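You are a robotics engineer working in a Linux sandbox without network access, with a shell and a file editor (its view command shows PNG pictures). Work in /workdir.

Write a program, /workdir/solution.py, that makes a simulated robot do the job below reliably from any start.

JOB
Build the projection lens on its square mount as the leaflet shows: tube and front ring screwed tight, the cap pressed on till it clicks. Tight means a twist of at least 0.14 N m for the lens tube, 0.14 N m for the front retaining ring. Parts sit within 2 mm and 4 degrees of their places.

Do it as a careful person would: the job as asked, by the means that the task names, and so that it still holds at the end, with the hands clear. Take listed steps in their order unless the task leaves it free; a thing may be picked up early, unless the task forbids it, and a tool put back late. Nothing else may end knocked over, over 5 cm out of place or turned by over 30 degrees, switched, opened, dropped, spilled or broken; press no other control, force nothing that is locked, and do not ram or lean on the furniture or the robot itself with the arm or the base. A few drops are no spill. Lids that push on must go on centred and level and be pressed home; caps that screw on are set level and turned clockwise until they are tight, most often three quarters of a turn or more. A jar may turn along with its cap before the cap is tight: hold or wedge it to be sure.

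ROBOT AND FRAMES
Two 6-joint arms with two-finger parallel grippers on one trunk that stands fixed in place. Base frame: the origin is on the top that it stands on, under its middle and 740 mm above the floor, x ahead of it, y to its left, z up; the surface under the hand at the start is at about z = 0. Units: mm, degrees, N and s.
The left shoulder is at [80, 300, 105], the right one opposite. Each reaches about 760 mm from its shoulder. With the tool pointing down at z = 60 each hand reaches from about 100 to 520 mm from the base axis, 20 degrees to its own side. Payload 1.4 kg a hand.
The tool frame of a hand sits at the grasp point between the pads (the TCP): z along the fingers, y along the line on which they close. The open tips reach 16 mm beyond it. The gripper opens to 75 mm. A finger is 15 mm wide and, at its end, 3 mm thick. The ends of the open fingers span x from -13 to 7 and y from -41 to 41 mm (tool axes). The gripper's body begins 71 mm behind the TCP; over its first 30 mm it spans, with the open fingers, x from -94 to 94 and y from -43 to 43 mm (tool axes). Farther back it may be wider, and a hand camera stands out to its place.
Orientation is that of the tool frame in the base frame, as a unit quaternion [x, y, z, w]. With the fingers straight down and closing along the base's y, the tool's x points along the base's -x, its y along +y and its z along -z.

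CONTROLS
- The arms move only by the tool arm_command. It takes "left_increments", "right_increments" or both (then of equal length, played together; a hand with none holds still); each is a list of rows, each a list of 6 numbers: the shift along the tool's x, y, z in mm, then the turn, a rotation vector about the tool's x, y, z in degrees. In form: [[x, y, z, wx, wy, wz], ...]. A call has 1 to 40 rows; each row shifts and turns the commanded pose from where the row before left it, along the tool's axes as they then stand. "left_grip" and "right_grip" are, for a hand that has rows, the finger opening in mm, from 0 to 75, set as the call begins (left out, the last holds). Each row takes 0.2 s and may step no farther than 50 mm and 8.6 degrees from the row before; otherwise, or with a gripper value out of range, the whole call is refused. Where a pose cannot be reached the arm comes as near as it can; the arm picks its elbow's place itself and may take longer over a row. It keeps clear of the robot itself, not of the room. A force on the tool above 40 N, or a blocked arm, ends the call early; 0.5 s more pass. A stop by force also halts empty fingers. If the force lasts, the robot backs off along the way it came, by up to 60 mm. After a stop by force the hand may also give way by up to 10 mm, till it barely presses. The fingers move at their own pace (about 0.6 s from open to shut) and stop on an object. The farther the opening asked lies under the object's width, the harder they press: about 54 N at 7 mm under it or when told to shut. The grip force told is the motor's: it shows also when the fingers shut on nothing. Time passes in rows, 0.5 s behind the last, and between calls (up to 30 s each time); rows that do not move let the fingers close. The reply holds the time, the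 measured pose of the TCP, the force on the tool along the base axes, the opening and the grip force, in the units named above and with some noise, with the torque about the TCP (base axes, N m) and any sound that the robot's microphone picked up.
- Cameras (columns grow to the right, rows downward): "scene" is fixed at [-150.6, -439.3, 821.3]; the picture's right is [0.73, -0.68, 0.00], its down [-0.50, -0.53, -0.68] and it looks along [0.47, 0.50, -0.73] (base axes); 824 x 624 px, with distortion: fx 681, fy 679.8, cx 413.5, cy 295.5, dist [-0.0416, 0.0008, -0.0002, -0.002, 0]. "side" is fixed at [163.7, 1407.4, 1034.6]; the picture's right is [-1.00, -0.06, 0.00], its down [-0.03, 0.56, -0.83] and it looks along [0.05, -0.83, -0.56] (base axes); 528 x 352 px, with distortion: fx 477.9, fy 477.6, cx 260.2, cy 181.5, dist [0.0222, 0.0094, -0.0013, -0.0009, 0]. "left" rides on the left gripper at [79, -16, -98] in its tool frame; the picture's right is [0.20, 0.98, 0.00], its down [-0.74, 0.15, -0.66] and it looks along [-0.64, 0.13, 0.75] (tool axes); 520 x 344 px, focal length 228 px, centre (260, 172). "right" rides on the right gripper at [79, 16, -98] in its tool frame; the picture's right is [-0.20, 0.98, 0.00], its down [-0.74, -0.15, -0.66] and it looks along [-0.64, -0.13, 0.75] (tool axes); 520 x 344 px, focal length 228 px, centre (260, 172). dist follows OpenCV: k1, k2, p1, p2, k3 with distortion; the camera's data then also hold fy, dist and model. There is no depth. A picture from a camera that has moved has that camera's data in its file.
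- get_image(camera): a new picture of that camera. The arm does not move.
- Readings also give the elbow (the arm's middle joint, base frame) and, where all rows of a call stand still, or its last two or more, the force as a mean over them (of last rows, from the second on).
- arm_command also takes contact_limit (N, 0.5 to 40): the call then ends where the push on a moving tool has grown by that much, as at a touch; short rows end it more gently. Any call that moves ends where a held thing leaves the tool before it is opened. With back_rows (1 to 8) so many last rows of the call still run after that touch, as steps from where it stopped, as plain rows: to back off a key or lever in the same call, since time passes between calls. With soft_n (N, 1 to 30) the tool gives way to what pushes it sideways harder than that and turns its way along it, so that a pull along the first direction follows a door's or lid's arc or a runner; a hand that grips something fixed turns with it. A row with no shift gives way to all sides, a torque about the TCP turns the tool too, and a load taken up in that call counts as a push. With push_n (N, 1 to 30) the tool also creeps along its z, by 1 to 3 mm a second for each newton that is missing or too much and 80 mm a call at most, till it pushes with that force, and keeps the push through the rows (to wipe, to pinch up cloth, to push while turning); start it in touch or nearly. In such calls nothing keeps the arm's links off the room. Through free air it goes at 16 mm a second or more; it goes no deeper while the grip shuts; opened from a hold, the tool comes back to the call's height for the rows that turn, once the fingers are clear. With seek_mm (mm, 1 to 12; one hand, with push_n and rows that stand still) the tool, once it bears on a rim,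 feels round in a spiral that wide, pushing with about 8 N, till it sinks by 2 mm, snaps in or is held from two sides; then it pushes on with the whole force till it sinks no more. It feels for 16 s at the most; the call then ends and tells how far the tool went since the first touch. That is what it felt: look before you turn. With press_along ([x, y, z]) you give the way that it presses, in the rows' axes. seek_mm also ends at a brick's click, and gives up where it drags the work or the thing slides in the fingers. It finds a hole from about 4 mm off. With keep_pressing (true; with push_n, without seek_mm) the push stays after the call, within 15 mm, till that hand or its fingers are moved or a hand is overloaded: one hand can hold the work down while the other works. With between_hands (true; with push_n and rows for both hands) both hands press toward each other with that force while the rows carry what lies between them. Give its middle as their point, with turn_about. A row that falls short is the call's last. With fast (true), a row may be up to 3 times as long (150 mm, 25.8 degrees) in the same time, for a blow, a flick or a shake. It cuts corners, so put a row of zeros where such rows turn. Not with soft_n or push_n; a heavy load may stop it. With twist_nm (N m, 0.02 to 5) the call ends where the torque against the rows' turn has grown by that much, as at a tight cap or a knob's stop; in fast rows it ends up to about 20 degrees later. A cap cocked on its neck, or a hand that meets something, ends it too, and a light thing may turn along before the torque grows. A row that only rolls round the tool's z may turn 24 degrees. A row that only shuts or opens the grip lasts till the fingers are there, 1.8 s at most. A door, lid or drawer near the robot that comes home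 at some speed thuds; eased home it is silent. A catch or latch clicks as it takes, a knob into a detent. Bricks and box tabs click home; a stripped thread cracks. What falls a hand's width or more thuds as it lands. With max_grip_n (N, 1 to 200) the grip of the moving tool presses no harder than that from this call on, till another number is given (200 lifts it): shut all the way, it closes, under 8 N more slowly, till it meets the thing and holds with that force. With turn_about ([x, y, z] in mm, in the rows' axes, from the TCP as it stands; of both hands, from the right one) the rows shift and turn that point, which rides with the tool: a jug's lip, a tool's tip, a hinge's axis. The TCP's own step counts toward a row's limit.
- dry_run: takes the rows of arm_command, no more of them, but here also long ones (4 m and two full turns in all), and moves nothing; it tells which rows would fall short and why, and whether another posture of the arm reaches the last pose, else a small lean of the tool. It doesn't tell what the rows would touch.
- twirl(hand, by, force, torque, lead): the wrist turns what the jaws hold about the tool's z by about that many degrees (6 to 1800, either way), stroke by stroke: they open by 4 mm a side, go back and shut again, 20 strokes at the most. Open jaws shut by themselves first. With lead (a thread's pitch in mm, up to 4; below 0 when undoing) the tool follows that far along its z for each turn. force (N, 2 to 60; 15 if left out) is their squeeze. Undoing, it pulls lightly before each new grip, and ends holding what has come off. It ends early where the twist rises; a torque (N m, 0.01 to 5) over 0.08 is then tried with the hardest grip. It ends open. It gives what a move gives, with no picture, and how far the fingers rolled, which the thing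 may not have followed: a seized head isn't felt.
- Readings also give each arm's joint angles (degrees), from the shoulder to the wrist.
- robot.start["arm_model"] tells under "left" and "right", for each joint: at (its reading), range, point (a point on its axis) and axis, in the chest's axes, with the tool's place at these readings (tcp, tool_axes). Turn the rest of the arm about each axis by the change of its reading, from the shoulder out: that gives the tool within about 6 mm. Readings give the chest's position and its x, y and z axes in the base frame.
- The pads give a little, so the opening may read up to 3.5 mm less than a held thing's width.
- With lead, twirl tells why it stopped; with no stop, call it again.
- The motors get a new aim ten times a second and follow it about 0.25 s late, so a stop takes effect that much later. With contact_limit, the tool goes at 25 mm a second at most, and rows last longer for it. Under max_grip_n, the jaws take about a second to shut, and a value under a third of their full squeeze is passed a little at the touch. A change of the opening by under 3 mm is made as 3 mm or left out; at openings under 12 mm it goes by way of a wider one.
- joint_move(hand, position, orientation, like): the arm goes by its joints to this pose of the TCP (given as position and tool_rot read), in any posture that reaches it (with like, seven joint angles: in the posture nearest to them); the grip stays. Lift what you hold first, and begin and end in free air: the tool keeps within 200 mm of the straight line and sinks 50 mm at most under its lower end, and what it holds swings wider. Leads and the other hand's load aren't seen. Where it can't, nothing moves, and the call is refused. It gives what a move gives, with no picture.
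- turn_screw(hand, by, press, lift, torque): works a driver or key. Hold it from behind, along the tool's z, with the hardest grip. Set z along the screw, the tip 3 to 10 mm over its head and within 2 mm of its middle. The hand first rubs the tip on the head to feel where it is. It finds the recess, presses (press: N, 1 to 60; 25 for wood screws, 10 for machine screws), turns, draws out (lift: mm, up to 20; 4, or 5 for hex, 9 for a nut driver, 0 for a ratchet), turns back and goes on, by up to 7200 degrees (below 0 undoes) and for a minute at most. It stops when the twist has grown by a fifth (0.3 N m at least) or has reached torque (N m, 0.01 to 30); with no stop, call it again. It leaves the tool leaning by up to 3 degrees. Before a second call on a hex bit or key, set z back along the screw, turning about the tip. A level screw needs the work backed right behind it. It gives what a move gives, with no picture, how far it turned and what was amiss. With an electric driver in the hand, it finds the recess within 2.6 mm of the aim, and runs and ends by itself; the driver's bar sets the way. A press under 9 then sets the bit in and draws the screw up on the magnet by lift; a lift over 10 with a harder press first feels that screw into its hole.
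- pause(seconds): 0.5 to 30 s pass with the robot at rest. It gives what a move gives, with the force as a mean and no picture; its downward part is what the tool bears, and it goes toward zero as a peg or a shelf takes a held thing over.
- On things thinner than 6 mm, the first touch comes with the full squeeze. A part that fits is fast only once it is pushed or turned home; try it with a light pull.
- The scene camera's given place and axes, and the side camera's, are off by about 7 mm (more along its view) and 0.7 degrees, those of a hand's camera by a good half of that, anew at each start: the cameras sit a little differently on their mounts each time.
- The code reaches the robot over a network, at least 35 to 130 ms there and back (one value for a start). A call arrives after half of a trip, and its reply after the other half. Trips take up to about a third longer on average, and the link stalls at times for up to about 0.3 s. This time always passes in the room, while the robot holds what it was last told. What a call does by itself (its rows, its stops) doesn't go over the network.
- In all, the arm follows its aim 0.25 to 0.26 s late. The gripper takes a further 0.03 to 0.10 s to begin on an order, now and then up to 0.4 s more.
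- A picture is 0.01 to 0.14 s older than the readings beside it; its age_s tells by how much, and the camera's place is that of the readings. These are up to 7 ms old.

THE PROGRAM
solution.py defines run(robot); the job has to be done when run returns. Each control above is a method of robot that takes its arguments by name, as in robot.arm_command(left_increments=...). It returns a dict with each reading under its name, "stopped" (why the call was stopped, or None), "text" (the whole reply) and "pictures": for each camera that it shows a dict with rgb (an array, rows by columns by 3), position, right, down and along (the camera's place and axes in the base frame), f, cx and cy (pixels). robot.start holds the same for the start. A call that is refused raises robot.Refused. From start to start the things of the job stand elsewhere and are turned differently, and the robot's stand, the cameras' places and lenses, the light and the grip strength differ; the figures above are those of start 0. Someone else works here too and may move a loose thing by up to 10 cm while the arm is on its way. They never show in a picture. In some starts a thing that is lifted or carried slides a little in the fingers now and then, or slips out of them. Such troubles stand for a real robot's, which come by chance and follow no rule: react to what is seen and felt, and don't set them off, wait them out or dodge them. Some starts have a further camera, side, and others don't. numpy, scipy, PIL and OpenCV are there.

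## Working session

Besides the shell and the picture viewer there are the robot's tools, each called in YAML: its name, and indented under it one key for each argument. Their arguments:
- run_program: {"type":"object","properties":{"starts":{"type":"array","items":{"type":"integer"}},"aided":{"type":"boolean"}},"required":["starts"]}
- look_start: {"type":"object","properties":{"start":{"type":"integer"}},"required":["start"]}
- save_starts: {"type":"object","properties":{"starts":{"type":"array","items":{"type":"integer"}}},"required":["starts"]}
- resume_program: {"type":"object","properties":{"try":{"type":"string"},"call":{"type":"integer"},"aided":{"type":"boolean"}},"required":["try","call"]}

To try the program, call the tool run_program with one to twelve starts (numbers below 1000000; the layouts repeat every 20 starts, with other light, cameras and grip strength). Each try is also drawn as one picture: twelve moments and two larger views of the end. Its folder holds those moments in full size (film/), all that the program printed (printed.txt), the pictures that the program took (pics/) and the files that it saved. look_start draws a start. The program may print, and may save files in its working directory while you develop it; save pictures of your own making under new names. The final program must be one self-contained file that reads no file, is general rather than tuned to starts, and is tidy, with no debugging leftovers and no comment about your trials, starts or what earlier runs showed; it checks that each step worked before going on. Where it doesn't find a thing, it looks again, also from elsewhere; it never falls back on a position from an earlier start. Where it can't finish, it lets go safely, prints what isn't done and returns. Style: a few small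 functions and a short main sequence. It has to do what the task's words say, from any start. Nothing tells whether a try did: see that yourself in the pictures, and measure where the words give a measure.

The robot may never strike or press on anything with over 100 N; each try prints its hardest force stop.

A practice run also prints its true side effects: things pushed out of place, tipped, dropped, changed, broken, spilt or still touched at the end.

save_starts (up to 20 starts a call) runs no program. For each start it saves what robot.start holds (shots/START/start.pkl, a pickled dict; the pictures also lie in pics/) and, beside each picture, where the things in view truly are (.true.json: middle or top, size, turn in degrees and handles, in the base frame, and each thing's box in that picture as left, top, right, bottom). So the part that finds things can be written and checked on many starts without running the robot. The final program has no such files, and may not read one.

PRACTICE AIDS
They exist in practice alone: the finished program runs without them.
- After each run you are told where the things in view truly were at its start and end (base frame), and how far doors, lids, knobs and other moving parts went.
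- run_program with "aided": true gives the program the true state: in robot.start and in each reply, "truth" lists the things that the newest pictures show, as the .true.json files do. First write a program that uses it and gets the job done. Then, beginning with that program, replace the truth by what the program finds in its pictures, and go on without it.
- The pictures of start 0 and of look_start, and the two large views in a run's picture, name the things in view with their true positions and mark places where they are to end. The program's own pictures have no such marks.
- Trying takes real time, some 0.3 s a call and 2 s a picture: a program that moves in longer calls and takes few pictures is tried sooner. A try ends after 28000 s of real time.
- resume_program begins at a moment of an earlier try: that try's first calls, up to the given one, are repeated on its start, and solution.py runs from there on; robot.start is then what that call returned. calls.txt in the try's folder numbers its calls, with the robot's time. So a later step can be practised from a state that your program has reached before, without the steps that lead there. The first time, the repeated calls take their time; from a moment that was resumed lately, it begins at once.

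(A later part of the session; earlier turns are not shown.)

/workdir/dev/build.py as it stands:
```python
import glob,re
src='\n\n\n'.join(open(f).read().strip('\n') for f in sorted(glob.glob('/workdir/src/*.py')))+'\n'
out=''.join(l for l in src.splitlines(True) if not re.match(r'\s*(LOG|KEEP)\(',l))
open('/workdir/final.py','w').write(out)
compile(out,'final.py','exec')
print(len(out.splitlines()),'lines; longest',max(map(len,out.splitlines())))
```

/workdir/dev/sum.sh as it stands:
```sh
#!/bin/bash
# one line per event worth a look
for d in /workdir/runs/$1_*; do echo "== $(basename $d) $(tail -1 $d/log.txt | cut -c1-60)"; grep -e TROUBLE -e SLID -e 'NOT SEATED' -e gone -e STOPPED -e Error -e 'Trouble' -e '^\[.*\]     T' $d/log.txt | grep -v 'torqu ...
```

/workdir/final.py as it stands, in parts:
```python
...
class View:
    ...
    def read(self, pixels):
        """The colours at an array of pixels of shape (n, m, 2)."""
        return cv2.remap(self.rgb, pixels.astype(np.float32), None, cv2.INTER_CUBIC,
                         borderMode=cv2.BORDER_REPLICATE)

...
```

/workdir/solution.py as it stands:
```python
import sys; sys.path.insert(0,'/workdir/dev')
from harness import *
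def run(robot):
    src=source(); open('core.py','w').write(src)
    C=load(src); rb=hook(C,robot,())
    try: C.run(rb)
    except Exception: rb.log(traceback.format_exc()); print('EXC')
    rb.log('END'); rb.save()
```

run_program:
  starts: [95,96,97,98,99,100,101,102,103,104,105,106]
  aided: true

```text
start 95: the program ran to its end; ended at 1194 s after 593 calls; force stops 0; side effects: none; picture: runs/039_start95/film.png
truly, at the start (base frame, mm): blue lens cell middle [260.0, 103.0, 8.0], turned -29.0 degrees; spacer ring middle [398.0, -182.0, 8.0], turned -89.0 degrees; gold lens cell middle [395.0, -89.0, 9.0], turned 95.0 degrees; aperture stop middle [396.0, -29.0, 7.0], turned -116.0 degrees; red lens cell middle [152.0, 98.0, 7.0], turned -25.0 degrees; ribbed grip ring middle [268.0, 287.0, 13.0], turned -95.0 degrees; lens tube middle [415.0, -279.0, 23.0], turned -162.0 degrees; front retaining ring middle [194.0, -79.0, 10.0], turned -86.0 degrees; orange dust cap middle [343.0, 198.0, 6.0], turned -122.0 degrees; dust blower middle [665.0, -310.0, 66.0], turned -90.0 degrees; square lens mount middle [330.0, 40.0, 16.0], turned -90.0 degrees; sealed lens paper pack middle [660.0, 430.0, 23.0], turned -85.0 degrees; lens leaflet middle [618.0, 6.0, 133.0], turned -92.0 degrees
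truly, at the end (base frame, mm): blue lens cell middle [330.0, 40.0, 27.0], turned -30.0 degrees; spacer ring middle [330.0, 40.0, 38.0], turned -68.0 degrees; gold lens cell middle [329.0, 41.0, 50.0], turned 89.0 degrees; aperture stop middle [330.0, 40.0, 61.0], turned -108.0 degrees; red lens cell middle [330.0, 40.0, 71.0], turned -6.0 degrees; ribbed grip ring middle [330.0, 40.0, 42.0], turned -157.0 degrees; lens tube middle [330.0, 40.0, 47.0], turned 68.0 degrees; front retaining ring middle [330.0, 40.0, 82.0], turned -59.0 degrees; orange dust cap middle [330.0, 40.0, 91.0], turned -55.0 degrees; square lens mount middle [330.0, 40.0, 16.0], turned -91.0 degrees; sealed lens paper pack middle [660.0, 430.0, 23.0], turned -85.0 degrees; dust blower middle [665.0, -310.0, 66.0], turned -90.0 degrees
The lens is built: tube and front ring are tight, and the cap has clicked.

start 96: the program ran to its end; ended at 1120 s after 575 calls; force stops 0; side effects: none; picture: runs/039_start96/film.png
truly, at the start (base frame, mm): blue lens cell middle [124.0, -99.0, 8.0], turned -20.0 degrees; spacer ring middle [272.0, -165.0, 8.0], turned -88.0 degrees; gold lens cell middle [224.0, 345.0, 9.0], turned -94.0 degrees; aperture stop middle [332.0, -453.0, 7.0], turned -50.0 degrees; red lens cell middle [225.0, 127.0, 7.0], turned 85.0 degrees; ribbed grip ring middle [182.0, 213.0, 13.0], turned -54.0 degrees; lens tube middle [254.0, -338.0, 23.0], turned 82.0 degrees; front retaining ring middle [164.0, -218.0, 10.0], turned -127.0 degrees; orange dust cap middle [348.0, 6.0, 6.0], turned -132.0 degrees; sealed lens paper pack middle [560.0, 330.0, 23.0], turned -85.0 degrees; lens leaflet middle [525.0, -148.0, 133.0], turned -96.0 degrees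; dust blower middle [565.0, -410.0, 66.0], turned -90.0 degrees; square lens mount middle [230.0, -60.0, 16.0], turned -90.0 degrees
truly, at the end (base frame, mm): blue lens cell middle [230.0, -60.0, 27.0], turned -32.0 degrees; spacer ring middle [230.0, -60.0, 38.0], turned -47.0 degrees; gold lens cell middle [229.0, -60.0, 50.0], turned 130.0 degrees; aperture stop middle [230.0, -60.0, 61.0], turned 122.0 degrees; red lens cell middle [230.0, -60.0, 71.0], turned 111.0 degrees; ribbed grip ring middle [230.0, -60.0, 42.0], turned -24.0 degrees; lens tube middle [230.0, -60.0, 47.0], turned -139.0 degrees; front retaining ring middle [230.0, -60.0, 82.0], turned -78.0 degrees; orange dust cap middle [230.0, -60.0, 91.0], turned 161.0 degrees; square lens mount middle [230.0, -60.0, 16.0], turned -91.0 degrees; sealed lens paper pack middle [560.0, 330.0, 23.0], turned -85.0 degrees; lens leaflet middle [525.0, -148.0, 133.0], turned -96.0 degrees; dust blower middle [565.0, -410.0, 66.0], turned -90.0 degrees
The lens is built: tube and front ring are tight, and the cap has clicked.

start 97: the program ran to its end; ended at 1052 s after 546 calls; force stops 0; side effects: none; picture: runs/039_start97/film.png
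truly, at the start (base frame, mm): blue lens cell middle [246.0, 170.0, 8.0], turned -28.0 degrees; spacer ring middle [421.0, -179.0, 8.0], turned -57.0 degrees; gold lens cell middle [315.0, 38.0, 9.0], turned 138.0 degrees; aperture stop middle [375.0, -389.0, 7.0], turned -120.0 degrees; red lens cell middle [159.0, -25.0, 7.0], turned 87.0 degrees; ribbed grip ring middle [379.0, 308.0, 13.0], turned -105.0 degrees; lens tube middle [236.0, -268.0, 32.0], turned -91.0 degrees; front retaining ring middle [306.0, -136.0, 10.0], turned -115.0 degrees; orange dust cap middle [416.0, 70.0, 6.0], turned 99.0 degrees; square lens mount middle [330.0, -60.0, 16.0], turned -90.0 degrees; sealed lens paper pack middle [660.0, 330.0, 23.0], turned -85.0 degrees; dust blower middle [665.0, -410.0, 66.0], turned -90.0 degrees; lens leaflet middle [611.0, -47.0, 133.0], turned -96.0 degrees
truly, at the end (base frame, mm): blue lens cell middle [330.0, -60.0, 27.0], turned 47.0 degrees; spacer ring middle [330.0, -60.0, 38.0], turned -132.0 degrees; gold lens cell middle [330.0, -60.0, 50.0], turned 117.0 degrees; aperture stop middle [330.0, -60.0, 61.0], turned -89.0 degrees; red lens cell middle [330.0, -60.0, 71.0], turned 46.0 degrees; ribbed grip ring middle [330.0, -60.0, 42.0], turned 136.0 degrees; lens tube middle [330.0, -60.0, 47.0], turned -60.0 degrees; front retaining ring middle [330.0, -60.0, 82.0], turned -2.0 degrees; orange dust cap middle [330.0, -60.0, 91.0], turned 77.0 degrees; square lens mount middle [330.0, -60.0, 16.0], turned -91.0 degrees; dust blower middle [665.0, -410.0, 66.0], turned -90.0 degrees; sealed lens paper pack middle [660.0, 330.0, 23.0], turned -85.0 degrees
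The lens is built: tube and front ring are tight, and the cap has clicked.

start 98: the program ran to its end; ended at 1168 s after 612 calls; force stops 0; side effects: none; picture: runs/039_start98/film.png
truly, at the start (base frame, mm): blue lens cell middle [162.0, 196.0, 8.0], turned 110.0 degrees; spacer ring middle [321.0, -101.0, 8.0], turned 172.0 degrees; gold lens cell middle [250.0, 66.0, 9.0], turned -160.0 degrees; aperture stop middle [294.0, -218.0, 7.0], turned -152.0 degrees; red lens cell middle [345.0, 1.0, 7.0], turned -93.0 degrees; ribbed grip ring middle [352.0, 368.0, 13.0], turned 141.0 degrees; lens tube middle [320.0, -301.0, 23.0], turned -106.0 degrees; front retaining ring middle [212.0, -99.0, 10.0], turned -126.0 degrees; orange dust cap middle [257.0, 217.0, 6.0], turned 59.0 degrees; dust blower middle [615.0, -360.0, 66.0], turned -90.0 degrees; sealed lens paper pack middle [610.0, 380.0, 23.0], turned -85.0 degrees; lens leaflet middle [561.0, -11.0, 133.0], turned -80.0 degrees; square lens mount middle [280.0, -10.0, 16.0], turned -90.0 degrees
truly, at the end (base frame, mm): blue lens cell middle [280.0, -10.0, 27.0], turned -169.0 degrees; spacer ring middle [280.0, -10.0, 38.0], turned -171.0 degrees; gold lens cell middle [280.0, -11.0, 50.0], turned 178.0 degrees; red lens cell middle [280.0, -11.0, 71.0], turned -44.0 degrees; ribbed grip ring middle [279.0, -10.0, 42.0], turned -22.0 degrees; lens tube middle [280.0, -10.0, 47.0], turned -158.0 degrees; front retaining ring middle [280.0, -10.0, 82.0], turned -127.0 degrees; orange dust cap middle [280.0, -10.0, 91.0], turned 67.0 degrees; dust blower middle [615.0, -360.0, 66.0], turned -90.0 degrees; square lens mount middle [280.0, -10.0, 16.0], turned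 -91.0 degrees; sealed lens paper pack middle [610.0, 380.0, 23.0], turned -85.0 degrees
The lens is built: tube and front ring are tight, and the cap has clicked.

start 99: the program ran to its end; ended at 965 s after 495 calls; force stops 0; side effects: none; picture: runs/039_start99/film.png
truly, at the start (base frame, mm): blue lens cell middle [145.0, -182.0, 8.0], turned -10.0 degrees; spacer ring middle [265.0, -262.0, 8.0], turned -128.0 degrees; gold lens cell middle [92.0, 60.0, 9.0], turned 138.0 degrees; aperture stop middle [366.0, -131.0, 7.0], turned -108.0 degrees; red lens cell middle [338.0, -284.0, 7.0], turned 95.0 degrees; ribbed grip ring middle [233.0, 95.0, 13.0], turned 168.0 degrees; lens tube middle [293.0, -460.0, 32.0], turned -115.0 degrees; front retaining ring middle [183.0, -243.0, 10.0], turned -92.0 degrees; orange dust cap middle [394.0, -43.0, 6.0], turned 48.0 degrees; square lens mount middle [280.0, -160.0, 16.0], turned -90.0 degrees; lens leaflet middle [573.0, -158.0, 133.0], turned -95.0 degrees; sealed lens paper pack middle [610.0, 230.0, 23.0], turned -85.0 degrees; rework bin middle [610.0, 620.0, 38.0], turned -90.0 degrees
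truly, at the end (base frame, mm): blue lens cell middle [280.0, -160.0, 27.0], turned -57.0 degrees; spacer ring middle [280.0, -160.0, 38.0], turned -107.0 degrees; gold lens cell middle [280.0, -160.0, 50.0], turned 82.0 degrees; aperture stop middle [280.0, -160.0, 61.0], turned 164.0 degrees; red lens cell middle [280.0, -160.0, 71.0], turned 121.0 degrees; ribbed grip ring middle [280.0, -160.0, 42.0], turned 143.0 degrees; lens tube middle [280.0, -160.0, 47.0], turned -4.0 degrees; front retaining ring middle [280.0, -160.0, 82.0], turned -37.0 degrees; orange dust cap middle [280.0, -160.0, 91.0], turned -29.0 degrees; square lens mount middle [280.0, -160.0, 16.0], turned -91.0 degrees; lens leaflet middle [573.0, -158.0, 133.0], turned -95.0 degrees; sealed lens paper pack middle [610.0, 230.0, 23.0], turned -85.0 degrees; dust blower middle [615.0, -510.0, 66.0], turned -90.0 degrees
The lens is built: tube and front ring are tight, and the cap has clicked.

start 100: the program ran to its end; ended at 1223 s after 595 calls; force stops 0; side effects: none; picture: runs/039_start100/film.png
truly, at the start (base frame, mm): blue lens cell middle [406.0, 75.0, 8.0], turned -148.0 degrees; spacer ring middle [382.0, -163.0, 8.0], turned -123.0 degrees; gold lens cell middle [208.0, 210.0, 9.0], turned -142.0 degrees; aperture stop middle [314.0, -61.0, 7.0], turned 142.0 degrees; red lens cell middle [251.0, 42.0, 7.0], turned -166.0 degrees; ribbed grip ring middle [210.0, 370.0, 13.0], turned 163.0 degrees; lens tube middle [393.0, -332.0, 23.0], turned 89.0 degrees; front retaining ring middle [380.0, -57.0, 10.0], turned -85.0 degrees; orange dust cap middle [392.0, 311.0, 6.0], turned 161.0 degrees; square lens mount middle [330.0, 40.0, 16.0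], turned -90.0 degrees; dust blower middle [665.0, -310.0, 66.0], turned -90.0 degrees; sealed lens paper pack middle [660.0, 430.0, 23.0], turned -85.0 degrees; lens leaflet middle [627.0, 60.0, 133.0], turned -97.0 degrees
truly, at the end (base frame, mm): blue lens cell middle [330.0, 40.0, 27.0], turned 170.0 degrees; spacer ring middle [330.0, 40.0, 38.0], turned -40.0 degrees; gold lens cell middle [330.0, 40.0, 50.0], turned -154.0 degrees; aperture stop middle [330.0, 40.0, 61.0], turned 104.0 degrees; red lens cell middle [330.0, 40.0, 71.0], turned -54.0 degrees; ribbed grip ring middle [330.0, 40.0, 42.0], turned 128.0 degrees; lens tube middle [330.0, 40.0, 47.0], turned 62.0 degrees; front retaining ring middle [330.0, 40.0, 82.0], turned -99.0 degrees; orange dust cap middle [330.0, 40.0, 91.0], turned -153.0 degrees; square lens mount middle [330.0, 40.0, 16.0], turned -90.0 degrees; sealed lens paper pack middle [660.0, 430.0, 23.0], turned -85.0 degrees; dust blower middle [665.0, -310.0, 66.0], turned -90.0 degrees
The lens is built: tube and front ring are tight, and the cap has clicked.

start 101: the program ran to its end; ended at 1180 s after 618 calls; force stops 0; side effects: none; picture: runs/039_start101/film.png
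truly, at the start (base frame, mm): blue lens cell middle [230.0, 81.0, 8.0], turned 81.0 degrees; spacer ring middle [414.0, -169.0, 8.0], turned -96.0 degrees; gold lens cell middle [167.0, -119.0, 9.0], turned -109.0 degrees; aperture stop middle [360.0, -36.0, 7.0], turned -2.0 degrees; red lens cell middle [201.0, -10.0, 7.0], turned 163.0 degrees; ribbed grip ring middle [393.0, 352.0, 13.0], turned 40.0 degrees; lens tube middle [238.0, -203.0, 23.0], turned -105.0 degrees; front retaining ring middle [251.0, -101.0, 10.0], turned -61.0 degrees; orange dust cap middle [293.0, 165.0, 6.0], turned -110.0 degrees; dust blower middle [665.0, -310.0, 66.0], turned -90.0 degrees; square lens mount middle [330.0, 40.0, 16.0], turned -90.0 degrees; sealed lens paper pack middle [660.0, 430.0, 23.0], turned -85.0 degrees; lens leaflet middle [610.0, 59.0, 133.0], turned -88.0 degrees
truly, at the end (base frame, mm): blue lens cell middle [330.0, 40.0, 27.0], turned 90.0 degrees; spacer ring middle [330.0, 40.0, 38.0], turned -99.0 degrees; gold lens cell middle [330.0, 40.0, 50.0], turned -99.0 degrees; aperture stop middle [330.0, 40.0, 61.0], turned 40.0 degrees; red lens cell middle [330.0, 40.0, 71.0], turned 163.0 degrees; ribbed grip ring middle [330.0, 40.0, 42.0], turned 2.0 degrees; lens tube middle [330.0, 40.0, 47.0], turned 42.0 degrees; front retaining ring middle [330.0, 40.0, 82.0], turned -39.0 degrees; orange dust cap middle [330.0, 40.0, 91.0], turned -98.0 degrees; square lens mount middle [330.0, 40.0, 16.0], turned -91.0 degrees; dust blower middle [665.0, -310.0, 66.0], turned -90.0 degrees; sealed lens paper pack middle [660.0, 430.0, 23.0], turned -85.0 degrees
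The lens is built: tube and front ring are tight, and the cap has clicked.

start 102: the program ran to its end; ended at 1192 s after 628 calls; force stops 0; side effects: none; picture: runs/039_start102/film.png
truly, at the start (base frame, mm): blue lens cell middle [102.0, -111.0, 8.0], turned 7.0 degrees; spacer ring middle [220.0, -258.0, 8.0], turned -105.0 degrees; gold lens cell middle [198.0, 216.0, 9.0], turned 113.0 degrees; aperture stop middle [173.0, -90.0, 7.0], turned -122.0 degrees; red lens cell middle [302.0, -76.0, 7.0], turned -121.0 degrees; ribbed grip ring middle [162.0, 120.0, 13.0], turned -69.0 degrees; lens tube middle [221.0, -494.0, 23.0], turned 138.0 degrees; front retaining ring middle [173.0, -345.0, 10.0], turned -117.0 degrees; orange dust cap middle [297.0, 23.0, 6.0], turned -108.0 degrees; sealed lens paper pack middle [560.0, 230.0, 23.0], turned -85.0 degrees; lens leaflet middle [496.0, -87.0, 133.0], turned -86.0 degrees; square lens mount middle [230.0, -160.0, 16.0], turned -90.0 degrees; dust blower middle [565.0, -510.0, 66.0], turned -90.0 degrees; rework bin middle [560.0, 620.0, 38.0], turned -90.0 degrees
truly, at the end (base frame, mm): blue lens cell middle [230.0, -160.0, 27.0], turned -20.0 degrees; spacer ring middle [230.0, -160.0, 38.0], turned -130.0 degrees; gold lens cell middle [230.0, -160.0, 50.0], turned 19.0 degrees; aperture stop middle [230.0, -160.0, 61.0], turned -164.0 degrees; red lens cell middle [230.0, -160.0, 71.0], turned -173.0 degrees; ribbed grip ring middle [230.0, -160.0, 42.0], turned -84.0 degrees; lens tube middle [230.0, -160.0, 47.0], turned -61.0 degrees; front retaining ring middle [230.0, -160.0, 82.0], turned -28.0 degrees; orange dust cap middle [230.0, -160.0, 91.0],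 turned -153.0 degrees; square lens mount middle [230.0, -160.0, 16.0], turned -91.0 degrees; lens leaflet middle [496.0, -87.0, 133.0], turned -86.0 degrees; sealed lens paper pack middle [560.0, 230.0, 23.0], turned -85.0 degrees; dust blower middle [565.0, -510.0, 66.0], turned -90.0 degrees; rework bin middle [560.0, 620.0, 38.0], turned -90.0 degrees
The lens is built: tube and front ring are tight, and the cap has clicked.

start 103: the program ran to its end; ended at 1196 s after 633 calls; force stops 0; side effects: none; picture: runs/039_start103/film.png
truly, at the start (base frame, mm): blue lens cell middle [166.0, -73.0, 8.0], turned -117.0 degrees; spacer ring middle [322.0, -402.0, 8.0], turned 7.0 degrees; gold lens cell middle [398.0, -67.0, 9.0], turned -15.0 degrees; aperture stop middle [290.0, -310.0, 7.0], turned 173.0 degrees; red lens cell middle [401.0, 214.0, 7.0], turned 29.0 degrees; ribbed grip ring middle [261.0, 65.0, 13.0], turned -60.0 degrees; lens tube middle [314.0, -520.0, 23.0], turned 91.0 degrees; front retaining ring middle [143.0, -340.0, 10.0], turned -91.0 degrees; orange dust cap middle [328.0, -42.0, 6.0], turned -78.0 degrees; lens leaflet middle [572.0, -190.0, 133.0], turned -89.0 degrees; square lens mount middle [280.0, -160.0, 16.0], turned -90.0 degrees; sealed lens paper pack middle [610.0, 230.0, 23.0], turned -85.0 degrees; dust blower middle [615.0, -510.0, 66.0], turned -90.0 degrees; rework bin middle [610.0, 620.0, 38.0], turned -90.0 degrees
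truly, at the end (base frame, mm): blue lens cell middle [280.0, -160.0, 27.0], turned -151.0 degrees; spacer ring middle [280.0, -160.0, 38.0], turned 125.0 degrees; gold lens cell middle [280.0, -160.0, 50.0], turned -94.0 degrees; aperture stop middle [280.0, -160.0, 61.0], turned -154.0 degrees; red lens cell middle [280.0, -160.0, 71.0], turned -68.0 degrees; ribbed grip ring middle [281.0, -160.0, 42.0], turned -96.0 degrees; lens tube middle [280.0, -160.0, 47.0], turned -71.0 degrees; front retaining ring middle [280.0, -160.0, 82.0], turned -54.0 degrees; orange dust cap middle [280.0, -160.0, 91.0], turned -105.0 degrees; square lens mount middle [280.0, -160.0, 16.0], turned -91.0 degrees; lens leaflet middle [572.0, -190.0, 133.0], turned -89.0 degrees; sealed lens paper pack middle [610.0, 230.0, 23.0], turned -85.0 degrees; dust blower middle [615.0, -510.0, 66.0], turned -90.0 degrees
The lens is built: tube and front ring are tight, and the cap has clicked.

start 104: the program ran to its end; ended at 1108 s after 628 calls; force stops 0; side effects: none; picture: runs/039_start104/film.png
truly, at the start (base frame, mm): blue lens cell middle [327.0, 154.0, 8.0], turned -29.0 degrees; spacer ring middle [399.0, -302.0, 8.0], turned -97.0 degrees; gold lens cell middle [222.0, -341.0, 9.0], turned 151.0 degrees; aperture stop middle [380.0, -191.0, 7.0], turned 135.0 degrees; red lens cell middle [122.0, -114.0, 7.0], turned 45.0 degrees; ribbed grip ring middle [369.0, 67.0, 13.0], turned -74.0 degrees; lens tube middle [380.0, -543.0, 23.0], turned -93.0 degrees; front retaining ring middle [180.0, -426.0, 10.0], turned -117.0 degrees; orange dust cap middle [220.0, -40.0, 6.0], turned -70.0 degrees; lens leaflet middle [561.0, -288.0, 133.0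], turned -99.0 degrees; square lens mount middle [280.0, -210.0, 16.0], turned -90.0 degrees; sealed lens paper pack middle [610.0, 180.0, 23.0], turned -85.0 degrees; dust blower middle [615.0, -560.0, 66.0], turned -90.0 degrees; rework bin middle [610.0, 570.0, 38.0], turned -90.0 degrees
truly, at the end (base frame, mm): blue lens cell middle [280.0, -210.0, 27.0], turned -139.0 degrees; spacer ring middle [280.0, -210.0, 38.0], turned 29.0 degrees; aperture stop middle [280.0, -210.0, 61.0], turned 44.0 degrees; red lens cell middle [279.0, -210.0, 71.0], turned -11.0 degrees; ribbed grip ring middle [280.0, -210.0, 42.0], turned -116.0 degrees; lens tube middle [280.0, -210.0, 47.0], turned 54.0 degrees; front retaining ring middle [280.0, -210.0, 82.0], turned -49.0 degrees; orange dust cap middle [280.0, -210.0, 91.0], turned -107.0 degrees; square lens mount middle [280.0, -210.0, 16.0], turned -91.0 degrees; lens leaflet middle [561.0, -288.0, 133.0], turned -99.0 degrees; sealed lens paper pack middle [610.0, 180.0, 23.0], turned -85.0 degrees; dust blower middle [615.0, -560.0, 66.0], turned -90.0 degrees
The lens is built: tube and front ring are tight, and the cap has clicked.

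start 105: the program ran to its end; ended at 1250 s after 672 calls; force stops 0; side effects: none; picture: runs/039_start105/film.png
truly, at the start (base frame, mm): blue lens cell middle [366.0, 69.0, 8.0], turned 19.0 degrees; spacer ring middle [272.0, -229.0, 8.0], turned -87.0 degrees; gold lens cell middle [403.0, -185.0, 9.0], turned -107.0 degrees; aperture stop middle [197.0, -152.0, 7.0], turned -132.0 degrees; red lens cell middle [267.0, 182.0, 7.0], turned 135.0 degrees; ribbed grip ring middle [418.0, 197.0, 13.0], turned 25.0 degrees; lens tube middle [461.0, -450.0, 23.0], turned -9.0 degrees; front retaining ring middle [255.0, -337.0, 10.0], turned -112.0 degrees; orange dust cap middle [434.0, 12.0, 6.0], turned 0.0 degrees; square lens mount middle [330.0, -110.0, 16.0], turned -90.0 degrees; sealed lens paper pack middle [660.0, 280.0, 23.0], turned -85.0 degrees; lens leaflet middle [603.0, -51.0, 133.0], turned -96.0 degrees; dust blower middle [665.0, -460.0, 66.0], turned -90.0 degrees
truly, at the end (base frame, mm): blue lens cell middle [330.0, -110.0, 27.0], turned 10.0 degrees; spacer ring middle [330.0, -110.0, 38.0], turned -62.0 degrees; gold lens cell middle [330.0, -110.0, 50.0], turned -173.0 degrees; aperture stop middle [330.0, -110.0, 61.0], turned -149.0 degrees; red lens cell middle [329.0, -110.0, 71.0], turned 58.0 degrees; ribbed grip ring middle [330.0, -110.0, 42.0], turned 0.0 degrees; lens tube middle [330.0, -110.0, 47.0], turned -14.0 degrees; front retaining ring middle [330.0, -110.0, 82.0], turned -67.0 degrees; orange dust cap middle [330.0, -110.0, 91.0], turned -18.0 degrees; square lens mount middle [330.0, -110.0, 16.0], turned -91.0 degrees; sealed lens paper pack middle [660.0, 280.0, 23.0], turned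 -85.0 degrees; dust blower middle [665.0, -460.0, 66.0], turned -90.0 degrees
The lens is built: tube and front ring are tight, and the cap has clicked.

start 106: the program ran to its end; ended at 1087 s after 597 calls; force stops 0; side effects: none; picture: runs/039_start106/film.png
truly, at the start (base frame, mm): blue lens cell middle [269.0, 24.0, 8.0], turned 136.0 degrees; spacer ring middle [446.0, -382.0, 8.0], turned -172.0 degrees; gold lens cell middle [256.0, -44.0, 9.0], turned 84.0 degrees; aperture stop middle [413.0, -112.0, 7.0], turned 80.0 degrees; red lens cell middle [334.0, -57.0, 7.0], turned -31.0 degrees; ribbed grip ring middle [438.0, 127.0, 13.0], turned -94.0 degrees; lens tube middle [316.0, -459.0, 23.0], turned -95.0 degrees; front retaining ring middle [442.0, -241.0, 10.0], turned -79.0 degrees; orange dust cap middle [465.0, 2.0, 6.0], turned -74.0 degrees; square lens mount middle [330.0, -160.0, 16.0], turned -90.0 degrees; lens leaflet middle [624.0, -113.0, 133.0], turned -88.0 degrees; sealed lens paper pack middle [660.0, 230.0, 23.0], turned -85.0 degrees; dust blower middle [665.0, -510.0, 66.0], turned -90.0 degrees; rework bin middle [660.0, 620.0, 38.0], turned -90.0 degrees
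truly, at the end (base frame, mm): blue lens cell middle [330.0, -160.0, 27.0], turned 102.0 degrees; spacer ring middle [329.0, -160.0, 38.0], turned -31.0 degrees; gold lens cell middle [329.0, -160.0, 50.0], turned 56.0 degrees; aperture stop middle [329.0, -160.0, 61.0], turned -14.0 degrees; red lens cell middle [329.0, -160.0, 71.0], turned -50.0 degrees; ribbed grip ring middle [329.0, -160.0, 42.0], turned -73.0 degrees; lens tube middle [330.0, -160.0, 47.0], turned -161.0 degrees; front retaining ring middle [330.0, -160.0, 82.0], turned 43.0 degrees; orange dust cap middle [330.0, -160.0, 91.0], turned -98.0 degrees; square lens mount middle [330.0, -160.0, 16.0], turned -91.0 degrees; lens leaflet middle [624.0, -113.0, 133.0], turned -88.0 degrees
The lens is built: tube and front ring are tight, and the cap has clicked.
```

```bash
cd /workdir && head -3 solution.py && ls runs | tail -3 && bash dev/sum.sh 039 150; grep -n 'print(' src/*.py
```

```text
import sys; sys.path.insert(0,'/workdir/dev')
from harness import *
def run(robot):
039_start97
039_start98
039_start99
== 039_start100 [595 p92 1223s] END
== 039_start101 [618 p109 1180s] END
[272 p66 463s]   gone T[ -92.  -243.    -8.5] 94 -105.0
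== 039_start102 [628 p109 1192s] END
[449 p86 820s]   gone T[-62. 332.   0.] 0 -65.0
== 039_start103 [633 p91 1196s] END
[107 p40 191s]   gone T[  83. -204.    0.] 0 7.0
== 039_start104 [628 p86 1108s] END
[262 p52 388s]   gone T[  62.  -391.    -8.5] 94 -2.0
== 039_start105 [672 p100 1250s] END
[157 p54 284s]   gone T[121.  -25.    0.5] 0 -106.0
== 039_start106 [597 p80 1087s] END
== 039_start95 [593 p85 1194s] END
[476 p75 925s]   SLID 0.53
== 039_start96 [575 p97 1120s] END
== 039_start97 [546 p93 1052s] END
== 039_start98 [612 p93 1168s] END
== 039_start99 [495 p76 965s] END
[58 p26 94s]   gone T[-175.    52.     0.5] 0 -10.0
[234 p55 392s]   SLID 0.29
src/i_build.py:94:    print(f"The {part.name} has not gone down into its place, and is set anew.")
src/i_build.py:130:                print(f"Trying again, since {trouble}.")
src/i_build.py:170:            print(f"Trying again, since {trouble}.")
src/i_build.py:260:        print("The lens is built: tube and front ring are tight, and the cap has clicked.")
src/i_build.py:263:        print(f"Gave up, since {trouble}. Not done: {undone}.")
```

```bash
cd /workdir && python3 dev/build.py && cp final.py solution.py && diff dev/final_038.py solution.py; grep -n -e ' $' -e LOG -e KEEP -e TRUE -e truth -e 'open(' -e 'sys\.' solution.py; python3 -c "import ast;ast.parse(open('solution.py').read());print('parses')"
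```

```text
1387 lines; longest 118
1224a1225
>     print(f"The {part.name} has not gone down into its place, and is set anew.")
1258c1259,1260
<             except Trouble:
---
>             except Trouble as trouble:
>                 print(f"Trying again, since {trouble}.")
1297c1299,1300
<         except Trouble:
---
>         except Trouble as trouble:
>             print(f"Trying again, since {trouble}.")
parses
```

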